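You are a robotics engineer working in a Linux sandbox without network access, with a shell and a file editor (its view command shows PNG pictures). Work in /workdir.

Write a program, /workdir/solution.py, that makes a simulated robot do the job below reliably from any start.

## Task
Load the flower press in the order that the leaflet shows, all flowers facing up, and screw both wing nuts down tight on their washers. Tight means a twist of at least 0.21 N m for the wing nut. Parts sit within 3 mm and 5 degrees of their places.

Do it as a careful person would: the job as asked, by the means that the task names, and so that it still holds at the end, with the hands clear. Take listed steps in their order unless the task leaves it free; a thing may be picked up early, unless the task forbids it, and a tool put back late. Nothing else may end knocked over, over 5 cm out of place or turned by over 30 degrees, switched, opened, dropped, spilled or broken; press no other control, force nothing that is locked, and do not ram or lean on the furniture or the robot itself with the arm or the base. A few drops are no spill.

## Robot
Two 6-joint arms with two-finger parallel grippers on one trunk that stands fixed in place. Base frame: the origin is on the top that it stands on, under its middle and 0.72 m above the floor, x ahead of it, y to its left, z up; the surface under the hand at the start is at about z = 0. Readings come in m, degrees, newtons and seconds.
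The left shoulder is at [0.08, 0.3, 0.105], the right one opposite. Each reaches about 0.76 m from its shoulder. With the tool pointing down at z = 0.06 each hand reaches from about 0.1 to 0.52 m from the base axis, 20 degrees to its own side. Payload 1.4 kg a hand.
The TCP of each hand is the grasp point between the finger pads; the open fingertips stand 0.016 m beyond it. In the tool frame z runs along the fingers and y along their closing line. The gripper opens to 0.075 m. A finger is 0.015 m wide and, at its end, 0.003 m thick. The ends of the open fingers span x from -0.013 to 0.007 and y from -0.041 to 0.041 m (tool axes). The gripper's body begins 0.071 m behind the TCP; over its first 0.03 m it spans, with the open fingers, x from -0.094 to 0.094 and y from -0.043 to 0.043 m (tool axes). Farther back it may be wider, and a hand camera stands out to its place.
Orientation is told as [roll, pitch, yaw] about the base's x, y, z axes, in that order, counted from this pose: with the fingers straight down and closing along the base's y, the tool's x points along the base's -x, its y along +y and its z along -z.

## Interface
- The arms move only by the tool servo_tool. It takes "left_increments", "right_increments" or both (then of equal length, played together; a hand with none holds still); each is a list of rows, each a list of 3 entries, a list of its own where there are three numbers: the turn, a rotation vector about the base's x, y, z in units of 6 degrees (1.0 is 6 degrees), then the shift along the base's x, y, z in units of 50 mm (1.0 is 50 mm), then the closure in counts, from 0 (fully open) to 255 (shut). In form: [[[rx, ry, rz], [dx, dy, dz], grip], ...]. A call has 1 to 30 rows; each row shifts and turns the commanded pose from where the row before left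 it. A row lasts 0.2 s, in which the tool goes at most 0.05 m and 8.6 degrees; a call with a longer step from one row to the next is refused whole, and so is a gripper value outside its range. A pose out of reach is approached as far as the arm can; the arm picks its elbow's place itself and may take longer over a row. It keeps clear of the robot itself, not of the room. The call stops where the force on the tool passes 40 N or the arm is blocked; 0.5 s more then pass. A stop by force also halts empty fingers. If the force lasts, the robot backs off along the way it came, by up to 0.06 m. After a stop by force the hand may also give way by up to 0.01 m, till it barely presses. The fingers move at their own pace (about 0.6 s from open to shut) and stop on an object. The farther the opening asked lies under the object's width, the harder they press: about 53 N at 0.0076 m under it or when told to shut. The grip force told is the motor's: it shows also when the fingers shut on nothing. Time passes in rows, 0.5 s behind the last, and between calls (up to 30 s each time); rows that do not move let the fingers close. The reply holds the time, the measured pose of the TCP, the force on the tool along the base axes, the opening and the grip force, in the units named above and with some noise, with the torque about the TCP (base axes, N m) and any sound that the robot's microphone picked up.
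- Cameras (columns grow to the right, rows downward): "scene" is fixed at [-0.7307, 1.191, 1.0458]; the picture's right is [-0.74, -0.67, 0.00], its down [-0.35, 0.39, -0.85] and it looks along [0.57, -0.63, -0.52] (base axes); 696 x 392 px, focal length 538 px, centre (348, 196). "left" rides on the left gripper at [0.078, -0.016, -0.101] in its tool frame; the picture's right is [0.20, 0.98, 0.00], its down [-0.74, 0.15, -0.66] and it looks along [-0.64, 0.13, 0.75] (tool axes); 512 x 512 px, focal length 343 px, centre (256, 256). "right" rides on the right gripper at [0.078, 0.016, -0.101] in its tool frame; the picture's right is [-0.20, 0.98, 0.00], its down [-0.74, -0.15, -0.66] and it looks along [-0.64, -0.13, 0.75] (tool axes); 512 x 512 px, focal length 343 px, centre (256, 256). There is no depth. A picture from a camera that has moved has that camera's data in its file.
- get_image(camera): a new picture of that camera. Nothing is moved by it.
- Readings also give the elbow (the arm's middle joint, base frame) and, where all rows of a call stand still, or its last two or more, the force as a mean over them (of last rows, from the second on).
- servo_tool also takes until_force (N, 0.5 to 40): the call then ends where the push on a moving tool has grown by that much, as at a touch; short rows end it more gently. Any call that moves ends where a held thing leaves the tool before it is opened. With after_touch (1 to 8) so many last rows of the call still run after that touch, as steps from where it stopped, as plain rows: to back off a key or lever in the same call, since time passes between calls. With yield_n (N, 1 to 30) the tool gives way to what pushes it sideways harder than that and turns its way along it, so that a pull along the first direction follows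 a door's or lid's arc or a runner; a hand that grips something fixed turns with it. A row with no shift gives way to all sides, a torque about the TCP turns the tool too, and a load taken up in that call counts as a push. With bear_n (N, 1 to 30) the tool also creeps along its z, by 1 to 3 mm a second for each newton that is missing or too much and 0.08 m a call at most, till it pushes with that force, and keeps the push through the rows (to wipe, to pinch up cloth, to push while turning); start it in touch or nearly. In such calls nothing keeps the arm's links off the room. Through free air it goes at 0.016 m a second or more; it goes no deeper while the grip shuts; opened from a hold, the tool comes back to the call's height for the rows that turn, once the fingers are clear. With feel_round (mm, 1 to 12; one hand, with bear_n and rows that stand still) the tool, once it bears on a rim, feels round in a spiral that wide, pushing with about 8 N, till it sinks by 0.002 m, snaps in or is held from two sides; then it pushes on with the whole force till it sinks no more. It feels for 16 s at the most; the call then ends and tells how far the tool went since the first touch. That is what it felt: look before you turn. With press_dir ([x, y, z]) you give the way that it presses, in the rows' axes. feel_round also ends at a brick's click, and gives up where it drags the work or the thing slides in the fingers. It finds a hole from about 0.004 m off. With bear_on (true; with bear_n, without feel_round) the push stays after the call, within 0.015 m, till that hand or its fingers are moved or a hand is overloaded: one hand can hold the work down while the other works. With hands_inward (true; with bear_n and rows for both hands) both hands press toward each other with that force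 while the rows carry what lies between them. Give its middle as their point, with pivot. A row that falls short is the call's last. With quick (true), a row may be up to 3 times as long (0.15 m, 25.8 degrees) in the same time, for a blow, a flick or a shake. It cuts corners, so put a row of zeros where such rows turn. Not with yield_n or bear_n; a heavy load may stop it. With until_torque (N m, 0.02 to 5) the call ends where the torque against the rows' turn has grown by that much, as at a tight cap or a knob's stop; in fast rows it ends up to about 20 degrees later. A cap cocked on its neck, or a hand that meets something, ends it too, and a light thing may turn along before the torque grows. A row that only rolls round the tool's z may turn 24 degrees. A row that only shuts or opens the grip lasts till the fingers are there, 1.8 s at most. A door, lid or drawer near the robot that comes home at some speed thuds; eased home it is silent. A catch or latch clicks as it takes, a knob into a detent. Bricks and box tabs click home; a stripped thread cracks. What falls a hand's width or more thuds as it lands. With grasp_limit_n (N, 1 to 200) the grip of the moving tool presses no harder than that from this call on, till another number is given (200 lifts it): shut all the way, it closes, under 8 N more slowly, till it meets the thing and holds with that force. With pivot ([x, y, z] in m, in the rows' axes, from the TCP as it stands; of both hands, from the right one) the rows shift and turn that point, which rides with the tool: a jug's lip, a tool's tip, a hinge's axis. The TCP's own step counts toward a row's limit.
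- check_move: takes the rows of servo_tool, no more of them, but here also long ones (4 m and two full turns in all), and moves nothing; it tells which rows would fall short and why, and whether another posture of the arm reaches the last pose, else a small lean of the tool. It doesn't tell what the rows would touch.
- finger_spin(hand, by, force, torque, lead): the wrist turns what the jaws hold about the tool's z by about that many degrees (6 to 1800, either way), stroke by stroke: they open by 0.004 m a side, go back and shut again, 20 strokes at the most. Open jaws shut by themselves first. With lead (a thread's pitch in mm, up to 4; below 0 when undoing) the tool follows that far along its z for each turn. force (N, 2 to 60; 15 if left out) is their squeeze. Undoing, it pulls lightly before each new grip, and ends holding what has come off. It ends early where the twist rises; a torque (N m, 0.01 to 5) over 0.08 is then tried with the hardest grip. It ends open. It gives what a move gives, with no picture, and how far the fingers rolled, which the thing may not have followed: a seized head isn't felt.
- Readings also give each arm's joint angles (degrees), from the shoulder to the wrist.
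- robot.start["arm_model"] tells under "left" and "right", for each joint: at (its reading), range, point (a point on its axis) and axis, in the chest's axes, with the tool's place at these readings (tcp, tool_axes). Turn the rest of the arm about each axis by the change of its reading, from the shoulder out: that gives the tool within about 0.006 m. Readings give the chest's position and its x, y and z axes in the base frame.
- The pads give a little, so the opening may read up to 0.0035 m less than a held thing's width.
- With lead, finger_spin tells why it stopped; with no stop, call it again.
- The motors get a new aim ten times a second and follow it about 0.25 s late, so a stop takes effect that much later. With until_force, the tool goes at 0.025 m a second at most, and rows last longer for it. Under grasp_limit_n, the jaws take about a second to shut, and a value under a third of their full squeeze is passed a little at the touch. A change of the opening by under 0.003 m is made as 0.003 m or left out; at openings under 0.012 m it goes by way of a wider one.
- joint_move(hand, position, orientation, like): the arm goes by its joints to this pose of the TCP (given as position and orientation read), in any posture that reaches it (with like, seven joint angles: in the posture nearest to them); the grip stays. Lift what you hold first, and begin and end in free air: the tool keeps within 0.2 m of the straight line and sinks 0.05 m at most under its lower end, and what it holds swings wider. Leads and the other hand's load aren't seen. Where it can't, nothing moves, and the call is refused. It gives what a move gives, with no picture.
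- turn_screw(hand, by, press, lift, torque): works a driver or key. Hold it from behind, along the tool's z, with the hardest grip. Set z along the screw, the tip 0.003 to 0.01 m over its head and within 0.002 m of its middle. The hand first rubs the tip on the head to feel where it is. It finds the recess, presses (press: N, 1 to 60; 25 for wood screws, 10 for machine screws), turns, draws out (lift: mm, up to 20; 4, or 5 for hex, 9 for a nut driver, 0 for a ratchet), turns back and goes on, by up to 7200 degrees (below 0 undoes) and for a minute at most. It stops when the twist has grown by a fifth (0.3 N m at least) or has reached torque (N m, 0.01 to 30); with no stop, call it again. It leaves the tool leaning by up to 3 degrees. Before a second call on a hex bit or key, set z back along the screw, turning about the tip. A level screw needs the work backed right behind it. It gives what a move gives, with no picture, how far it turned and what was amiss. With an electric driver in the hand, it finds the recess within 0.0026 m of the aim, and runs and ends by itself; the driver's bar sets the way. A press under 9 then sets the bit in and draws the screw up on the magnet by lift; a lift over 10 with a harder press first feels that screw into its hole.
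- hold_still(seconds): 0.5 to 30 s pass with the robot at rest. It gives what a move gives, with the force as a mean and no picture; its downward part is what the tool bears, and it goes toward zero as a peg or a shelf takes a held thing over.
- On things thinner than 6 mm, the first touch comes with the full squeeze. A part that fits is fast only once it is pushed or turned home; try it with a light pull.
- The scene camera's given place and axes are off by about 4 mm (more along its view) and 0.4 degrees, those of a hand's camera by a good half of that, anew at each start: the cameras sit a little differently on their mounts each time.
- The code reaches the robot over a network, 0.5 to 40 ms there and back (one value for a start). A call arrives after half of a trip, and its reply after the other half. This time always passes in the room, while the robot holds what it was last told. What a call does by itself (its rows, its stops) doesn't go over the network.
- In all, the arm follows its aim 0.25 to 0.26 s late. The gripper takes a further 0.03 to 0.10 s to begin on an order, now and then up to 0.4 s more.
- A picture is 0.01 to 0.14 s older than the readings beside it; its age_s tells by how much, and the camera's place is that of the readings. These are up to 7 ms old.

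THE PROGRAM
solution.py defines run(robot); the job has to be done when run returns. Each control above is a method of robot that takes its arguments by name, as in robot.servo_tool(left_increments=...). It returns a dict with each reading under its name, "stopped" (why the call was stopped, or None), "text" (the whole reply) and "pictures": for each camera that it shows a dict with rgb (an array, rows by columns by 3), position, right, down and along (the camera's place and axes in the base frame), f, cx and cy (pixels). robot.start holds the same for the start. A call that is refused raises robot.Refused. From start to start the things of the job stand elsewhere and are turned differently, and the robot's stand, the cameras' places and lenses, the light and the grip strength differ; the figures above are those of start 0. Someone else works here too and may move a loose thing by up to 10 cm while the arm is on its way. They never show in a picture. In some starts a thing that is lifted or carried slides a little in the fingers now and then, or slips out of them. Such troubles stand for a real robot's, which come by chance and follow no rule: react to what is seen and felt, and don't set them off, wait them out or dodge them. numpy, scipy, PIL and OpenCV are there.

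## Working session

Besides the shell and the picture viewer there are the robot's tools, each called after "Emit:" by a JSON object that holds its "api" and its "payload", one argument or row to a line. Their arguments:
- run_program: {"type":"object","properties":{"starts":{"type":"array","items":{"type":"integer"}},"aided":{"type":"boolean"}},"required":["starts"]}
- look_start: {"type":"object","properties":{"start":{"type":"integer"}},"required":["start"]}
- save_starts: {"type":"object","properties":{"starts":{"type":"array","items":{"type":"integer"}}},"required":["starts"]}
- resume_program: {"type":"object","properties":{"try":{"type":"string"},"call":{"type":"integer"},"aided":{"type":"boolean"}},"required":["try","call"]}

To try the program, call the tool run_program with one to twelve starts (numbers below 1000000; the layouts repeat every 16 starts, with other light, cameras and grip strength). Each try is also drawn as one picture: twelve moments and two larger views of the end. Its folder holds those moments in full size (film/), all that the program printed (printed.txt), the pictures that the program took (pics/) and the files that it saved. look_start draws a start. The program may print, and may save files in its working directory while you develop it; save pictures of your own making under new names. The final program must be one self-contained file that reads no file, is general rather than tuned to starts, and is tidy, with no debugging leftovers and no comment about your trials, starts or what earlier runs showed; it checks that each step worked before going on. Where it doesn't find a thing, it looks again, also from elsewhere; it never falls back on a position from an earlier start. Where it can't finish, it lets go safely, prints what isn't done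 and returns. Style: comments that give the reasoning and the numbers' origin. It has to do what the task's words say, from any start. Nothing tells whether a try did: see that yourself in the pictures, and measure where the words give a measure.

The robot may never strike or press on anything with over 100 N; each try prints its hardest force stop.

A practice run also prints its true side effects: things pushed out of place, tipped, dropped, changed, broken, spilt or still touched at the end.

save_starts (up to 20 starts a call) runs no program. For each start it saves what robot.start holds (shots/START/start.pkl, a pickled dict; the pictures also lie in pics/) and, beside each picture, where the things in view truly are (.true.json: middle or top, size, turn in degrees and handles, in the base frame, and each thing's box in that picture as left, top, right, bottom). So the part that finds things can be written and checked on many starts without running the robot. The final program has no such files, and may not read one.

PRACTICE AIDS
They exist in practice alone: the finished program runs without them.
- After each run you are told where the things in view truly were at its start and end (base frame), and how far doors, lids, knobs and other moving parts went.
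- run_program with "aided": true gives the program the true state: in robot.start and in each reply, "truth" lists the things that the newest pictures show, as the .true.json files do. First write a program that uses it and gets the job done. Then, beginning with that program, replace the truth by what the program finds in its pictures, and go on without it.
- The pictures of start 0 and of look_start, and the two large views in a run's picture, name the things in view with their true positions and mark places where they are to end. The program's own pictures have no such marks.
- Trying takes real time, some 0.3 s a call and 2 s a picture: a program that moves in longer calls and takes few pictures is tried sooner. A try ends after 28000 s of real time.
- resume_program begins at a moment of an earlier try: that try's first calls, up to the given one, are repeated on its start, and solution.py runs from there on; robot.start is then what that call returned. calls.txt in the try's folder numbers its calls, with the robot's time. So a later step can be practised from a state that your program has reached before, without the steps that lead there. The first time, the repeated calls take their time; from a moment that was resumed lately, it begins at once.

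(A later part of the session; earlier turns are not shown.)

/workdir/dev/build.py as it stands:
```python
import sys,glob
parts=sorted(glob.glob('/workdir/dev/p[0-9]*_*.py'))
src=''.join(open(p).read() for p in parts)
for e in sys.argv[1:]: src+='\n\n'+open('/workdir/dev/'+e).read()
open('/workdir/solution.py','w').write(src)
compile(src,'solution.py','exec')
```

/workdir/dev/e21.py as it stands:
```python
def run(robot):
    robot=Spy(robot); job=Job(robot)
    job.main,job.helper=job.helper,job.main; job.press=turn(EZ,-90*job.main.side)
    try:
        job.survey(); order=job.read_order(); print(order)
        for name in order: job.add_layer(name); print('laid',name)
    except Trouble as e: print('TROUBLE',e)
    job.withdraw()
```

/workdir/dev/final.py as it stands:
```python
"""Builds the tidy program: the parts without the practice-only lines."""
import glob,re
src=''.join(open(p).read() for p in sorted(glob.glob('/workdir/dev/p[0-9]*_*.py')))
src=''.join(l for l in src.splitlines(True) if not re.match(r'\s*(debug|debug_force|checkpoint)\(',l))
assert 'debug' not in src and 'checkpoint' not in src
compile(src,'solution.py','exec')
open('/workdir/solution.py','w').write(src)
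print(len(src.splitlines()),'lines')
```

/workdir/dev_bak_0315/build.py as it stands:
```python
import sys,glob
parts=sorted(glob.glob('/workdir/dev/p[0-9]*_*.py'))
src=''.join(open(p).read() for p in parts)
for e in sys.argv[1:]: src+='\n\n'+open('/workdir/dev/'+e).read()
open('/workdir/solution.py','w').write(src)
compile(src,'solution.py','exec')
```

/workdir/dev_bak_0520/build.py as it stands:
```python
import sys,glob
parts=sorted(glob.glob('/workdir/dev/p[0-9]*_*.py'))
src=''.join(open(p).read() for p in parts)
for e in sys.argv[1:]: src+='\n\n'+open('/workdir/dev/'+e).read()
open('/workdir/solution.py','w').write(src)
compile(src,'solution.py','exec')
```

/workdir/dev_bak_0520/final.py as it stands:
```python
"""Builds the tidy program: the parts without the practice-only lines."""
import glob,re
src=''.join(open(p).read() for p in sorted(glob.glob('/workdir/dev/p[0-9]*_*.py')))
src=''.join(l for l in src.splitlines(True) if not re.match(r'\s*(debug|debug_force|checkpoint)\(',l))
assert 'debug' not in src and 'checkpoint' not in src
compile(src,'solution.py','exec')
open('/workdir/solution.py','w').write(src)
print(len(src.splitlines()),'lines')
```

Emit:
{"api": "run_program", "payload": {
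  "starts": [209]
}}

```text
start 209: the program ran to its end; ended at 124 s after 86 calls; force stops 0; side effects: none; picture: runs/049_start209/film.png
truly, at the start (base frame, m): corrugated card pad middle [0.275, 0.195, 0.017], turned 0.0 degrees; flower blotter middle [0.275, -0.177, 0.016], turned 0.0 degrees; corrugated card pad middle [0.275, 0.277, 0.017], turned 0.0 degrees; flower blotter middle [0.275, -0.259, 0.016], turned 0.0 degrees; corrugated card pad middle [0.275, 0.359, 0.017], turned 0.0 degrees; flower blotter middle [0.275, -0.095, 0.016], turned 0.0 degrees; corrugated card pad middle [0.275, 0.441, 0.017], turned 0.0 degrees; flower press lid middle [0.275, -0.34, 0.02], turned 0.0 degrees; flower press base middle [0.275, 0.05, 0.033], turned -90.0 degrees; project board middle [0.275, 0.05, 0.008], turned -90.0 degrees; leaflet middle [0.502, 0.042, 0.273], turned -88.0 degrees; yellow t-shirt middle [0.14, 0.64, 0.032], its own corners (two of the hem, then the upper outer ends) [[0.144, 0.561, 0.001], [0.141, 0.633, 0.001], [0.244, 0.679, 0.001], [0.065, 0.579, 0.001]], the middle of its top edge [0.165, 0.734, 0.002], 21% lying open; gift tag rack middle [0.715, -0.26, 0.147], turned 90.0 degrees; round gift tag middle [0.715, -0.332, 0.154], turned 90.0 degrees; round gift tag middle [0.715, -0.26, 0.154], turned 90.0 degrees; round gift tag middle [0.715, -0.188, 0.154], turned 90.0 degrees
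truly, at the end (base frame, m): corrugated card pad middle [0.275, 0.195, 0.017], turned 0.0 degrees; flower blotter middle [0.275, -0.177, 0.016], turned 0.0 degrees; corrugated card pad middle [0.275, 0.277, 0.017], turned 0.0 degrees; flower blotter middle [0.275, -0.259, 0.016], turned 0.0 degrees; corrugated card pad middle [0.275, 0.359, 0.017], turned 0.0 degrees; flower blotter middle [0.275, -0.095, 0.016], turned 0.0 degrees; corrugated card pad middle [0.275, 0.441, 0.017], turned 0.0 degrees; flower press lid middle [0.275, -0.34, 0.02], turned 0.0 degrees; yellow t-shirt middle [0.14, 0.64, 0.032], its own corners (two of the hem, then the upper outer ends) [[0.144, 0.561, 0.001], [0.141, 0.633, 0.001], [0.244, 0.679, 0.001], [0.065, 0.579, 0.001]], the middle of its top edge [0.165, 0.734, 0.002], 21% lying open; leaflet middle [0.037, -0.403, -0.187], turned -90.0 degrees
['pad', 'pink blotter', 'pad', 'yellow blotter', 'pad', 'purple blotter', 'pad', 'lid']
Trying again: the pad lies where neither hand gets at it.
Trying again: the pad lies where neither hand gets at it.
Trying again: the pad lies where neither hand gets at it.
Trying again: the pad lies where neither hand gets at it.
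Trying again: the pad lies where neither hand gets at it.
Trying again: the pad lies where neither hand gets at it.
Trying again: the pad lies where neither hand gets at it.
Trying again: the pad lies where neither hand gets at it.
TROUBLE laying the pad has failed 8 times
```

```bash
cd /workdir/dev; sed -i "s/order=job.read_order(); print(order)/order=['purple blotter','pad','pink blotter','pad','lid']/" e21.py; python3 build.py dbg.py e21.py
```

```text
(no output)
```

Emit:
{"api": "run_program", "payload": {
  "starts": [209]
}}

```text
start 209: the program ran to its end; ended at 272 s after 217 calls; force stops 0; side effects: none; picture: runs/050_start209/film.png
truly, at the start (base frame, m): corrugated card pad middle [0.275, 0.195, 0.017], turned 0.0 degrees; flower blotter middle [0.275, -0.177, 0.016], turned 0.0 degrees; corrugated card pad middle [0.275, 0.277, 0.017], turned 0.0 degrees; flower blotter middle [0.275, -0.259, 0.016], turned 0.0 degrees; corrugated card pad middle [0.275, 0.359, 0.017], turned 0.0 degrees; flower blotter middle [0.275, -0.095, 0.016], turned 0.0 degrees; corrugated card pad middle [0.275, 0.441, 0.017], turned 0.0 degrees; flower press lid middle [0.275, -0.34, 0.02], turned 0.0 degrees; flower press base middle [0.275, 0.05, 0.033], turned -90.0 degrees; project board middle [0.275, 0.05, 0.008], turned -90.0 degrees; leaflet middle [0.502, 0.042, 0.273], turned -88.0 degrees; yellow t-shirt middle [0.14, 0.64, 0.032], its own corners (two of the hem, then the upper outer ends) [[0.144, 0.561, 0.001], [0.141, 0.633, 0.001], [0.244, 0.679, 0.001], [0.065, 0.579, 0.001]], the middle of its top edge [0.165, 0.734, 0.002], 21% lying open; gift tag rack middle [0.715, -0.26, 0.147], turned 90.0 degrees; round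 gift tag middle [0.715, -0.332, 0.154], turned 90.0 degrees; round gift tag middle [0.715, -0.26, 0.154], turned 90.0 degrees; round gift tag middle [0.715, -0.188, 0.154], turned 90.0 degrees
truly, at the end (base frame, m): corrugated card pad middle [0.276, 0.05, 0.022], turned 90.0 degrees; flower blotter middle [0.275, 0.05, 0.025], turned 90.0 degrees; corrugated card pad middle [0.275, 0.049, 0.028], turned 90.0 degrees; flower blotter middle [0.275, -0.259, 0.016], turned 0.0 degrees; corrugated card pad middle [0.275, 0.359, 0.017], turned 0.0 degrees; flower blotter middle [0.276, 0.05, 0.019], turned 90.0 degrees; corrugated card pad middle [0.275, 0.441, 0.017], turned 0.0 degrees; flower press lid middle [0.274, 0.049, 0.035], turned 90.0 degrees; washer middle [0.19, -0.025, 0.017], turned -90.0 degrees; yellow t-shirt middle [0.14, 0.64, 0.032], its own corners (two of the hem, then the upper outer ends) [[0.144, 0.561, 0.001], [0.141, 0.633, 0.001], [0.244, 0.679, 0.001], [0.065, 0.579, 0.001]], the middle of its top edge [0.165, 0.734, 0.002], 21% lying open; leaflet middle [0.037, -0.403, -0.187], turned -90.0 degrees
laid purple blotter
laid pad
laid pink blotter
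laid pad
laid lid
```

```bash
cd /workdir/dev; python3 final.py; python3 lint.py; wc /workdir/solution.py; awk 'length>120' /workdir/solution.py | head; ls /workdir/runs | tail -5
```

```text
2403 lines
unused def run
unused local step let_go
  2403  16629 129600 /workdir/solution.py
048_start209
048_start210
048_start211
049_start209
050_start209
```

Emit:
{"api": "run_program", "payload": {
  "starts": [200]
}}

```text
start 200: the program ran to its end; ended at 1264 s after 909 calls; force stops 0; side effects: none; picture: runs/051_start200/film.png
truly, at the start (base frame, m): corrugated card pad middle [0.275, 0.195, 0.017], turned 0.0 degrees; flower blotter middle [0.275, -0.177, 0.016], turned 0.0 degrees; corrugated card pad middle [0.275, 0.277, 0.017], turned 0.0 degrees; flower blotter middle [0.275, -0.259, 0.016], turned 0.0 degrees; corrugated card pad middle [0.275, 0.359, 0.017], turned 0.0 degrees; flower blotter middle [0.275, -0.095, 0.016], turned 0.0 degrees; corrugated card pad middle [0.275, 0.441, 0.017], turned 0.0 degrees; flower press lid middle [0.275, -0.34, 0.02], turned 0.0 degrees; washer middle [0.19, 0.025, 0.017], turned -90.0 degrees; washer middle [0.19, -0.025, 0.017], turned -90.0 degrees; wing nut middle [0.117, -0.044, 0.005], turned 38.0 degrees; wing nut middle [0.079, 0.08, 0.005], turned 93.0 degrees; flower press base middle [0.275, 0.05, 0.033], turned -90.0 degrees; project board middle [0.275, 0.05, 0.008], turned -90.0 degrees; leaflet middle [0.513, 0.103, 0.273], turned -90.0 degrees; yellow t-shirt middle [0.14, 0.64, 0.032], its own corners (two of the hem, then the upper outer ends) [[0.144, 0.561, 0.001], [0.141, 0.633, 0.001], [0.244, 0.679, 0.001], [0.065, 0.579, 0.001]], the middle of its top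 edge [0.165, 0.734, 0.002], 21% lying open
truly, at the end (base frame, m): corrugated card pad middle [0.274, 0.05, 0.02], turned -90.0 degrees; flower blotter middle [0.275, 0.05, 0.023], turned -91.0 degrees; corrugated card pad middle [0.275, 0.049, 0.026], turned -91.0 degrees; flower blotter middle [0.275, 0.05, 0.029], turned -90.0 degrees; corrugated card pad middle [0.276, 0.05, 0.032], turned -90.0 degrees; flower blotter middle [0.276, 0.049, 0.035], turned -90.0 degrees; corrugated card pad middle [0.276, 0.049, 0.038], turned -90.0 degrees; flower press lid middle [0.275, 0.05, 0.045], turned -90.0 degrees; washer middle [0.276, 0.132, 0.05], turned -85.0 degrees; wing nut middle [0.275, -0.034, 0.06], turned -169.0 degrees; wing nut middle [0.276, 0.132, 0.06], turned 135.0 degrees; yellow t-shirt middle [0.14, 0.64, 0.032], its own corners (two of the hem, then the upper outer ends) [[0.144, 0.561, 0.001], [0.141, 0.633, 0.001], [0.244, 0.679, 0.001], [0.065, 0.579, 0.001]], the middle of its top edge [0.165, 0.734, 0.002], 21% lying open; flower press base middle [0.275, 0.049, 0.033], turned -90.0 degrees; project board middle [0.275, 0.05, 0.008], turned -90.0 degrees
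Trying again: the pad has slipped out of the left hand.
The press is loaded as the leaflet shows, and both wing nuts are tight.
```

View /workdir/runs/051_start200/film.png

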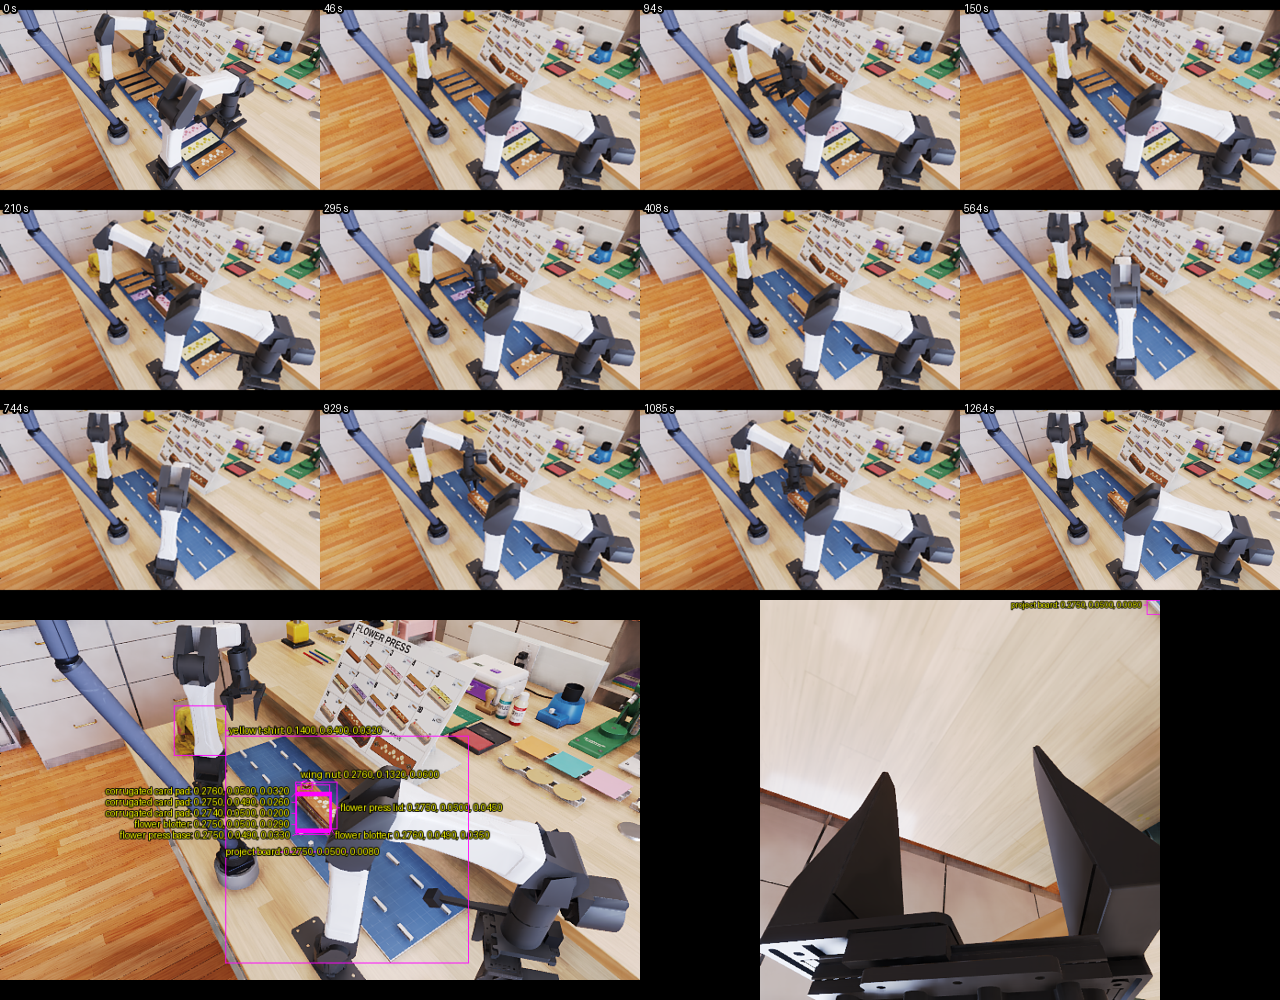

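```bash
cd /workdir; cp solution.py final_v2.py; sed -n 1,420p solution.py
```

```text
"""Loads the flower press as its leaflet shows, and screws both wing nuts down tight.

1. The arms' readings are off by far more than the holes' clearance of a millimetre. So each arm
   first learns its errors from pictures of the grid on the mat, and goes on learning from every picture.
2. A hand's camera reads the order of the layers from the leaflet.
3. Each pad and blotter, the lid and the washers are found in the pictures, taken by their edges,
   measured in the hand and slid down the bolts. A look at the press then has to show them in place.
4. Each wing nut is stood up on the lid, set on its bolt and turned down till the twist is felt to be enough.

A step that fails is tried again, and a part that has slipped out or been moved is searched for.
"""

from functools import lru_cache

import cv2
import numpy as np
from scipy.optimize import linear_sum_assignment, minimize
from scipy.spatial.transform import Rotation

# ---------------------------------------------------------------------------
# Rigid motions, as 4 x 4 matrices. Lengths are in metres, angles in degrees
# unless they are part of a twist (rotation vector in radians, then a shift).
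# ---------------------------------------------------------------------------

MM = 1e-3
EX, EY, EZ = np.eye(3)
FINGERS_DOWN = np.diag([-1.0, 1.0, -1.0])   # the tool's axes at orientation [0, 0, 0]


def frame(rot=np.eye(3), pos=(0, 0, 0)):
    out = np.eye(4)
    out[:3, :3], out[:3, 3] = rot, pos
    return out


def shift(*vec):
    return frame(pos=np.hstack(vec))


def inverse(pose):
    return frame(pose[:3, :3].T, -pose[:3, :3].T @ pose[:3, 3])


def carry(pose, points):
    return np.asarray(points, float) @ pose[:3, :3].T + pose[:3, 3]


def unit(vec):
    vec = np.asarray(vec, float)
    return vec / np.maximum(np.linalg.norm(vec, axis=-1, keepdims=True), 1e-12)


def rotation(vec):
    return cv2.Rodrigues(np.asarray(vec, float))[0]


def rotation_vector(rot):
    return Rotation.from_matrix(rot).as_rotvec()


def twisted(twist, pivot=(0, 0, 0)):
    """The motion that turns by twist[:3] about pivot and shifts by twist[3:]."""
    rot = rotation(twist[:3])
    return frame(rot, pivot - rot @ pivot + twist[3:])


def turn(axis, degrees, pivot=(0, 0, 0)):
    return twisted(np.r_[unit(axis) * np.radians(degrees), 0, 0, 0], np.asarray(pivot, float))


def twist_between(start, goal):
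    """The twist about the origin of start that takes it to goal."""
    return np.r_[rotation_vector(goal[:3, :3] @ start[:3, :3].T), goal[:3, 3] - start[:3, 3]]


def apart(a, b):
    """How far two poses are apart; a turn counts by the way that it makes at 0.1 m."""
    return np.linalg.norm(twist_between(a, b) * [0.1, 0.1, 0.1, 1, 1, 1])


def between(start, goal, share):
    return twisted(twist_between(start, goal) * share, start[:3, 3]) @ start


def angle_between(a, b):
    return np.degrees(np.arccos(np.clip(unit(a) @ unit(b), -1, 1)))


def heading(vec):
    return np.degrees(np.arctan2(vec[1], vec[0]))


def wrap(angle, period=360.0):
    return (angle + period / 2) % period - period / 2


def tool_pose(pos, yaw, pitch=0.0):
    """Fingers down at pos. A positive pitch swings the wrist over to the camera's side."""
    rot = turn(EZ, yaw)[:3, :3] @ turn(EY, -pitch)[:3, :3] @ FINGERS_DOWN
    return frame(rot, pos)


def tool_yaw(pose):
    return heading(pose[:3, 1]) - 90.0


def cross_matrix(vec):
    return np.array([[0, -vec[2], vec[1]], [vec[2], 0, -vec[0]], [-vec[1], vec[0], 0]])


def twist_moved(arm):
    """Re-expresses a twist about a point for a point that lies by arm from it."""
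    out = np.eye(6)
    out[3:, :3] = -cross_matrix(arm)
    return out


# ---------------------------------------------------------------------------
# The kit. Everything is worked out in the mat's frame: origin on the table under
# the middle of the mat, x across it (away from the robot), y along it, z up.
# The sizes are those of the parts, measured against the mat's printed grid.
# ---------------------------------------------------------------------------

MAT_HALF = np.array([0.120, 0.420])
MAT_TOP = 0.006
GRID = 0.020
RAIL_TOP = 0.015                 # the flat parts wait on low rails, clear of the mat
RAIL_ROWS = (0.145, 0.227, 0.309, 0.391, -0.145, -0.227, -0.309, -0.390)
PEDESTALS = ((-0.085, -0.025), (-0.085, -0.075))   # and the washers on short posts
PEDESTAL_TOP = 0.016
HALF_LENGTH = 0.100              # of the base, the lid, the pads and the blotters
HOLE_SPAN = 0.083                # their holes and the bolts lie this far from the middle
HOLE_RADIUS = 0.0038


# ---------------------------------------------------------------------------
# Pictures
# ---------------------------------------------------------------------------

def sample(image, pixels):
    """Bilinear values at any array of pixel places; NaN outside the picture."""
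    flat = np.clip(pixels.reshape(-1, 2), -1e4, 1e4).astype(np.float32)
    count = len(flat)
    flat = np.vstack([flat, np.zeros((1024 - count % 1024, 2), np.float32)]).reshape(-1, 1024, 2)
    out = cv2.remap(image, flat[..., 0], flat[..., 1], cv2.INTER_LINEAR,
                    borderMode=cv2.BORDER_CONSTANT, borderValue=(np.nan,) * 4)
    return out.reshape(-1, *image.shape[2:])[:count].reshape(*pixels.shape[:-1], *image.shape[2:])


def grown(mask, size):
    """A mask grown by size pixels, or shrunk if size is negative."""
    kernel = cv2.getStructuringElement(cv2.MORPH_ELLIPSE, (2 * abs(size) + 1,) * 2)
    return (cv2.dilate if size > 0 else cv2.erode)(mask.astype(np.uint8), kernel) > 0


def tukey(residual, scale):
    return np.clip(1 - (residual / scale) ** 2, 0, 1) ** 2


class View:
    """A picture and the pose of its camera (axes: right, down, along)."""

    def __init__(self, picture):
        self.rgb = np.asarray(picture["rgb"], np.float32)
        self.f = picture["f"]
        self.centre = np.array([picture["cx"], picture["cy"]]) - 0.5   # pixel middles are whole numbers
        u, _, vt = np.linalg.svd(np.array([picture["right"], picture["down"], picture["along"]]).T)
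        self.told = frame(u @ vt, picture["position"])
        self.pose = self.told
        self.tool = None             # the pose of the hand that carries the camera
        self.surprise = None         # from the expected pose to the one measured on the grid, if it was
        self.smooth = cv2.GaussianBlur(self.rgb, (0, 0), 0.8)
        red, green, blue = np.moveaxis(self.smooth + 8, 2, 0)
        # Ratios of the colour channels don't depend on how bright the light is. The mat has from
        # 0.05 (glare, in a warm light) to 0.8 of this one, white about 0, wood and card less.
        self.blueness = np.log((green + blue) / 2 / red)
        self.bluish = (self.blueness > -0.02) & (blue > green) & (blue > 45) & (red < 235)
        self.clear = np.zeros(self.rgb.shape[:2], bool)   # the pixels that the hand does not hide
        self.clear[3:-3, 3:-3] = True

    def shows(self, pixels):
        cols, rows = np.moveaxis(np.clip(pixels.round(), 0, np.array(self.clear.shape[::-1]) - 1).astype(int), -1, 0)
        return self.clear[rows, cols]

    @property
    def eye(self):
        return self.pose[:3, 3]

    def project(self, points, pose=None):
        pose = self.pose if pose is None else pose
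        local = (np.asarray(points, float) - pose[:3, 3]) @ pose[:3, :3]
        return local[..., :2] / np.maximum(local[..., 2:], 1e-3) * self.f + self.centre

    def rays(self, pixels, pose=None):
        pose = self.pose if pose is None else pose
        flat = (np.asarray(pixels, float) - self.centre) / self.f
        return np.concatenate([flat, np.ones(flat.shape[:-1] + (1,))], -1) @ pose[:3, :3].T

    def on_plane(self, pixels, height, pose=None):
        pose = self.pose if pose is None else pose
        rays = self.rays(pixels, pose)
        return pose[:3, 3] + rays * ((height - pose[2, 3]) / np.minimum(rays[..., 2:], -1e-3))

    def pixel_jacobian(self, points, normals, pivot, pose=None):
        """How far the points' images go along normals for a twist of the points about pivot."""
        pose = self.pose if pose is None else pose
        local = (points - pose[:3, 3]) @ pose[:3, :3]
        slope = np.c_[normals, -(normals * local[:, :2]).sum(1) / local[:, 2]] * (self.f / local[:, 2:])
        slope = slope @ pose[:3, :3].T
        return np.c_[np.cross(points - pivot, slope), slope]

    def line_normals(self, points, tangents, pose=None):
        pixels = self.project(points, pose)
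        along = unit(self.project(points + tangents * MM, pose) - pixels)
        return pixels, np.c_[along[:, 1], -along[:, 0]]


def bare_mat(spots):
    """Whether the blue of the mat shows at these places while the kit is laid out."""
    x, y = np.abs(spots[..., 0]), spots[..., 1]
    press = (x < 0.033) & (np.abs(y) < 0.104)   # with its cradle
    parts = (x < HALF_LENGTH) & (np.abs(y[..., None] - RAIL_ROWS).min(-1) < 0.027)
    return (x < MAT_HALF[0]) & (np.abs(y) < MAT_HALF[1]) & ~press & ~parts


class GridLines:
    """The thin light lines of the mat's grid in one picture. They give the camera's true pose
    to about 0.1 mm, where the motors' readings are off by up to 20 mm and 6 degrees."""

    def __init__(self, view):
        self.view = view
        self.palest = None           # the mat's least blueness, once its lines have been fitted
        level = cv2.GaussianBlur(np.log(view.rgb @ np.float32([0.6, 0.4, 0]) + 15), (0, 0), 1.3)
        gx, gy = cv2.Sobel(level, -1, 1, 0) / 8, cv2.Sobel(level, -1, 0, 1) / 8
        xx, yy, xy = (cv2.Sobel(level, -1, *order) / 4 for order in ((2, 0), (0, 2), (1, 1)))
        spread = np.hypot((xx - yy) / 2, xy)
        across, along = (xx + yy) / 2 - spread, (xx + yy) / 2 + spread   # principal curvatures
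        angle = 0.5 * np.arctan2(2 * xy, xx - yy) + np.pi / 2
        nx, ny = np.cos(angle), np.sin(angle)
        step = -(gx * nx + gy * ny) / np.minimum(across, -1e-9)          # to the line's crest
        inside = grown(grown(view.bluish, 1), -4) & view.clear
        grain = np.median(np.abs(along[inside])) + 1e-6 if inside.any() else 1.0
        crest = (inside & (np.abs(step * nx) < 0.55) & (np.abs(step * ny) < 0.55)
                 & (-across > 3 * grain) & (np.abs(along) < -0.5 * across))
        rows, cols = np.nonzero(crest)
        normals = np.c_[nx[crest], ny[crest]]
        pixels = np.c_[cols, rows] + step[crest, None] * normals
        # Sharpened edges have bright fringes that would pass for lines, but their two sides differ.
        one, other = (np.log(sample(view.smooth, pixels + side * normals) + 15) for side in (-5, 5))
        line = np.abs(one - other).max(1) < 0.12
        self.pixels, self.tangents = pixels[line], normals[line] @ [[0, 1], [-1, 0]]
        self.weights = np.minimum(-across[crest] / grain / 8, 1)[line]

    def sorted_by_axis(self, pose):
        """The crest pixels that run along the grid, and which coordinate is constant on each."""
        spots = self.view.on_plane(self.pixels, MAT_TOP, pose)
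        runs = np.abs(unit(self.view.on_plane(self.pixels + self.tangents, MAT_TOP, pose) - spots))
        axis = (runs[:, 0] > runs[:, 1]).astype(int)
        keep = (runs[:, :2].min(1) < 0.33) & (np.linalg.norm(spots - pose[:3, 3], axis=1) < 0.55)
        return self.pixels[keep], axis[keep], self.weights[keep]

    def search(self, pose):
        """Like fit, from a rough pose: first finds the tilt, turn and height at which the lines
        repeat every 20 mm."""
        pixels, axis, weights = self.sorted_by_axis(pose)
        if len(pixels) < 200:
            return None
        some = np.linspace(0, len(pixels) - 1, 700).astype(int)
        rays, axis, weights = self.view.rays(pixels[some], pose), axis[some], weights[some]
        weights = np.stack([weights * (axis == 0), weights * (axis == 1)], 1).astype(np.complex64)
        # Steps of 1.75 degrees and 2 % keep the lines within a third of a square over the picture.
        heights = (pose[2, 3] - MAT_TOP) * np.exp(np.arange(-0.14, 0.141, 0.02))
        steps = np.radians(np.arange(-8.75, 8.8, 1.75))
        best = (0.0,)
        for vec in np.stack(np.meshgrid(steps, steps, steps), -1).reshape(-1, 3):
            turned = rays @ rotation(vec).T
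            slope = np.where(axis, turned[:, 1], turned[:, 0]) / -turned[:, 2]
            phase = (2 * np.pi / GRID * np.outer(heights, slope)).astype(np.float32)
            sums = (np.cos(phase) + 1j * np.sin(phase)) @ weights
            k = np.abs(sums).sum(1).argmax()
            if np.abs(sums[k]).sum() > best[0]:
                best = (np.abs(sums[k]).sum(), vec, heights[k], -np.angle(sums[k]) / (2 * np.pi) * GRID)
        _, vec, height, place = best
        place = place + np.round((pose[:2, 3] - place) / GRID) * GRID
        return self.fit(frame(rotation(vec) @ pose[:3, :3], [*place, height + MAT_TOP]))

    def fit(self, pose):
        """Refines a pose that is good to a third of a square. Returns it with its information
        matrix (for a twist about the camera), or None if the lines don't bear it out."""
        pixels, axis, weights = self.sorted_by_axis(pose)
        if len(pixels) < 150:
            return None
        index, tangents = np.arange(len(axis)), np.eye(3)[1 - axis]
        damping = np.diag([np.radians(2) ** -2] * 3 + [0.01 ** -2] * 3)
        for scale in (8, 6, 4, 2.5, 1.5, 1.2, 1.0, 1.0):
            spots = self.view.on_plane(pixels, MAT_TOP, pose)
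            spots[index, axis] = np.round(spots[index, axis] / GRID) * GRID
            expected, normals = self.view.line_normals(spots, tangents, pose)
            miss = ((pixels - expected) * normals).sum(1)
            trust = weights * tukey(miss, scale) * (np.abs(spots[:, :2]) < MAT_HALF - 0.005).all(1)
            jac = -self.view.pixel_jacobian(spots, normals, pose[:3, 3], pose)
            normal = jac.T @ (jac * trust[:, None])
            pose = twisted(np.linalg.solve(normal + damping, jac.T @ (trust * miss)), pose[:3, 3]) @ pose
        # Chance alone puts about a sixth of the weight within a pixel of a line; a true fit 0.7.
        if trust.sum() < 0.45 * weights.sum() or min(trust[axis == 0].sum(), trust[axis == 1].sum()) < 25:
            return None
        self.palest = np.percentile(sample(self.view.blueness, pixels[trust > 0.3]), 5)
        return pose, normal   # as if each pixel were good to 1 px: neighbours' errors go together

    def right_square(self, pose):
        """The grid repeats, so it leaves whole squares open. The mat's outline, the press and the rows
        of parts settle that. Returns None unless one choice leads the rest by 150 sampled pixels."""
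        view = self.view
        pixels = np.stack(np.meshgrid(np.arange(2, 512, 4), np.arange(2, 512, 4)), -1).reshape(-1, 2)
        pixels = pixels[view.shows(pixels) & (view.smooth[pixels[:, 1], pixels[:, 0]].max(1) > 25)]
        votes = np.clip((view.blueness[pixels[:, 1], pixels[:, 0]] - (0.7 * self.palest - 0.04)) / 0.05, -1, 1)
        spots = view.on_plane(pixels, 0.012, pose)[:, :2]   # between the mat's height and the parts'
        steps = np.arange(-4, 5) * GRID
        scores = sorted((votes[bare_mat(spots + [dx, dy])].sum(), dx, dy) for dx in steps for dy in steps)
        return self.fit(shift(*scores[-1][1:], 0) @ pose) if scores[-1][0] - scores[-2][0] > 150 else None


def find_mat(scene):
    """The mat's pose in the base frame, to a centimetre or two, from the fixed camera: where the
    pattern of dark blue between light parts fits best, seen from above. None if it fits nowhere."""
    cell = 0.004
    xs, ys = np.arange(-0.15, 0.75, cell), np.arange(-1.0, 1.0, cell)
    ground = np.stack(np.broadcast_arrays(xs[:, None], ys[None, :], 0.012), -1)
    rgb = np.log(np.nan_to_num(sample(scene.smooth, scene.project(ground)), nan=100) + 15)
    darkness = cv2.GaussianBlur(rgb[..., 0], (0, 0), 0.05 / cell) - rgb[..., 0]
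    votes = np.clip(darkness, -0.4, 0.4) + np.clip(rgb[..., 2] - rgb[..., 0], -0.1, 0.4)
    reach = int(np.hypot(*MAT_HALF) / cell) + 8
    grid = np.stack(np.meshgrid(*[np.arange(-reach, reach + 1) * cell] * 2, indexing="ij"), -1)
    best = (-np.inf,)
    for yaw in np.arange(-30, 30.1, 1.0):
        spots = grid @ turn(EZ, yaw)[:2, :2]
        blue, near = bare_mat(spots), (np.abs(spots) < MAT_HALF + 0.025).all(-1)
        pattern = blue / blue.sum() - (near & ~blue) / (near & ~blue).sum()
        score = cv2.filter2D(votes, -1, pattern.astype(np.float32), borderType=cv2.BORDER_CONSTANT)
        i, j = np.unravel_index(score.argmax(), score.shape)
        best = max(best, (score[i, j], yaw, xs[i], ys[j]))
    return shift(best[2], best[3], 0) @ turn(EZ, best[1]) if best[0] > 0.15 else None


# ---------------------------------------------------------------------------
# Shapes, and fitting their outlines to the edges in pictures
# ---------------------------------------------------------------------------

def ring(radius, z, x=0.0, count=24):
    angles = np.linspace(0, 2 * np.pi, count, endpoint=False)
    return np.c_[x + radius * np.cos(angles), radius * np.sin(angles), np.full(count, z)]


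class Shape:
    """A thing in its own frame: convex pieces, given by their corners; the rims of its holes; and faces
    whose borders show as edges, each with the number of its piece. Rims and faces run anticlockwise
    when seen from the side on which they show."""

    def __init__(self, pieces, rims=(), faces=(), plain=False):
        self.pieces, self.details = list(pieces), [(None, rim) for rim in rims] + list(faces)
        self.plain = plain           # whether its colour stays the same from the edge inward

    def hulls(self, view, pose):
        """Each piece's silhouette, as a loop of its corners."""
        loops = []
        for piece in self.pieces:
            points = carry(pose, piece)
            order = cv2.convexHull(view.project(points).astype(np.float32), returnPoints=False)
            loops.append(points[order[:, 0]])
        return loops

    def mask(self, view, pose):
        out = np.zeros(view.rgb.shape[:2], np.uint8)
        for loop in self.hulls(view, pose):
            cv2.fillConvexPoly(out, np.clip(view.project(loop), -4000, 4000).round().astype(np.int32), 1)
        return out > 0

    def outline(self, view, pose, spacing=3.0):
        """Points on the visible outline, their pixels, and the normals there, away from the thing."""
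        loops, owners = self.hulls(view, pose), list(range(len(self.pieces)))
        for owner, loop in self.details:
            loop = carry(pose, loop)
            if angle_between(np.cross(loop[1] - loop[0], loop[2] - loop[1]), view.eye - loop[0]) < 78:
                loops.append(loop)
                owners.append(owner)
        corners = [view.project(loop) for loop in loops]
        sides = [np.roll(loop, -1, 0) - loop for loop in corners]
        outward = [unit(side[:, ::-1] * [1, -1]) for side in sides]
        found = []
        for k, (loop, owner) in enumerate(zip(loops, owners)):
            ends = np.r_[0, np.cumsum(np.minimum(np.linalg.norm(sides[k], axis=1), 900))]
            gap = spacing / 2.5 if owner is None else spacing
            stations = np.arange(gap / 2, ends[-1], gap)
            side = np.searchsorted(ends, stations) - 1
            share = ((stations - ends[side]) / (ends[side + 1] - ends[side]))[:, None]
            points = loop[side] * (1 - share) + loop[(side + 1) % len(loop)] * share
            pixels = view.project(points)
            keep = np.ones(len(points), bool)
            for other in range(len(self.pieces)):
                if owner not in (None, other):
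                    keep &= (pixels @ outward[other].T - (corners[other] * outward[other]).sum(1)).max(1) > 0.5
            found.append(np.c_[points, pixels, outward[k][side]][keep])
        found = np.vstack(found)
        return found[:, :3], found[:, 3:5], found[:, 5:]


def nearest_edges(view, pixels, normals, reach, plain):
    """Along each normal, the offset to the likeliest edge within reach pixels, and its weight."""
    steps = np.arange(-reach - 3, reach + 1.6, 0.5)
    line = pixels[:, None] + steps[:, None] * normals[:, None]
    beside = normals[:, None, ::-1] * [0.8, -0.8]
    profile = sum(sample(view.rgb, line + k * beside) for k in (-1, 0, 1)) / 3
    slope = np.nan_to_num(np.linalg.norm(profile[:, 5:-1] - profile[:, 3:-3], axis=2))
    steps, before, peak, after = steps[5:-3], slope[:, :-2], slope[:, 1:-1], slope[:, 2:]
    strength = peak / (peak + 20) * ((peak >= before) & (peak > after) & (peak > 5))
    if plain:
        deep = np.log(sample(view.smooth, pixels - (reach + 4) * normals) + 20)
        strength = strength * np.nan_to_num(
            1 / (1 + (np.linalg.norm(np.log(profile[:, 1:-7] + 20) - deep[:, None], axis=2) / 0.3) ** 2))
    row, best = np.arange(len(pixels)), (strength * np.exp(-0.5 * (steps / reach) ** 2)).argmax(1)
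```

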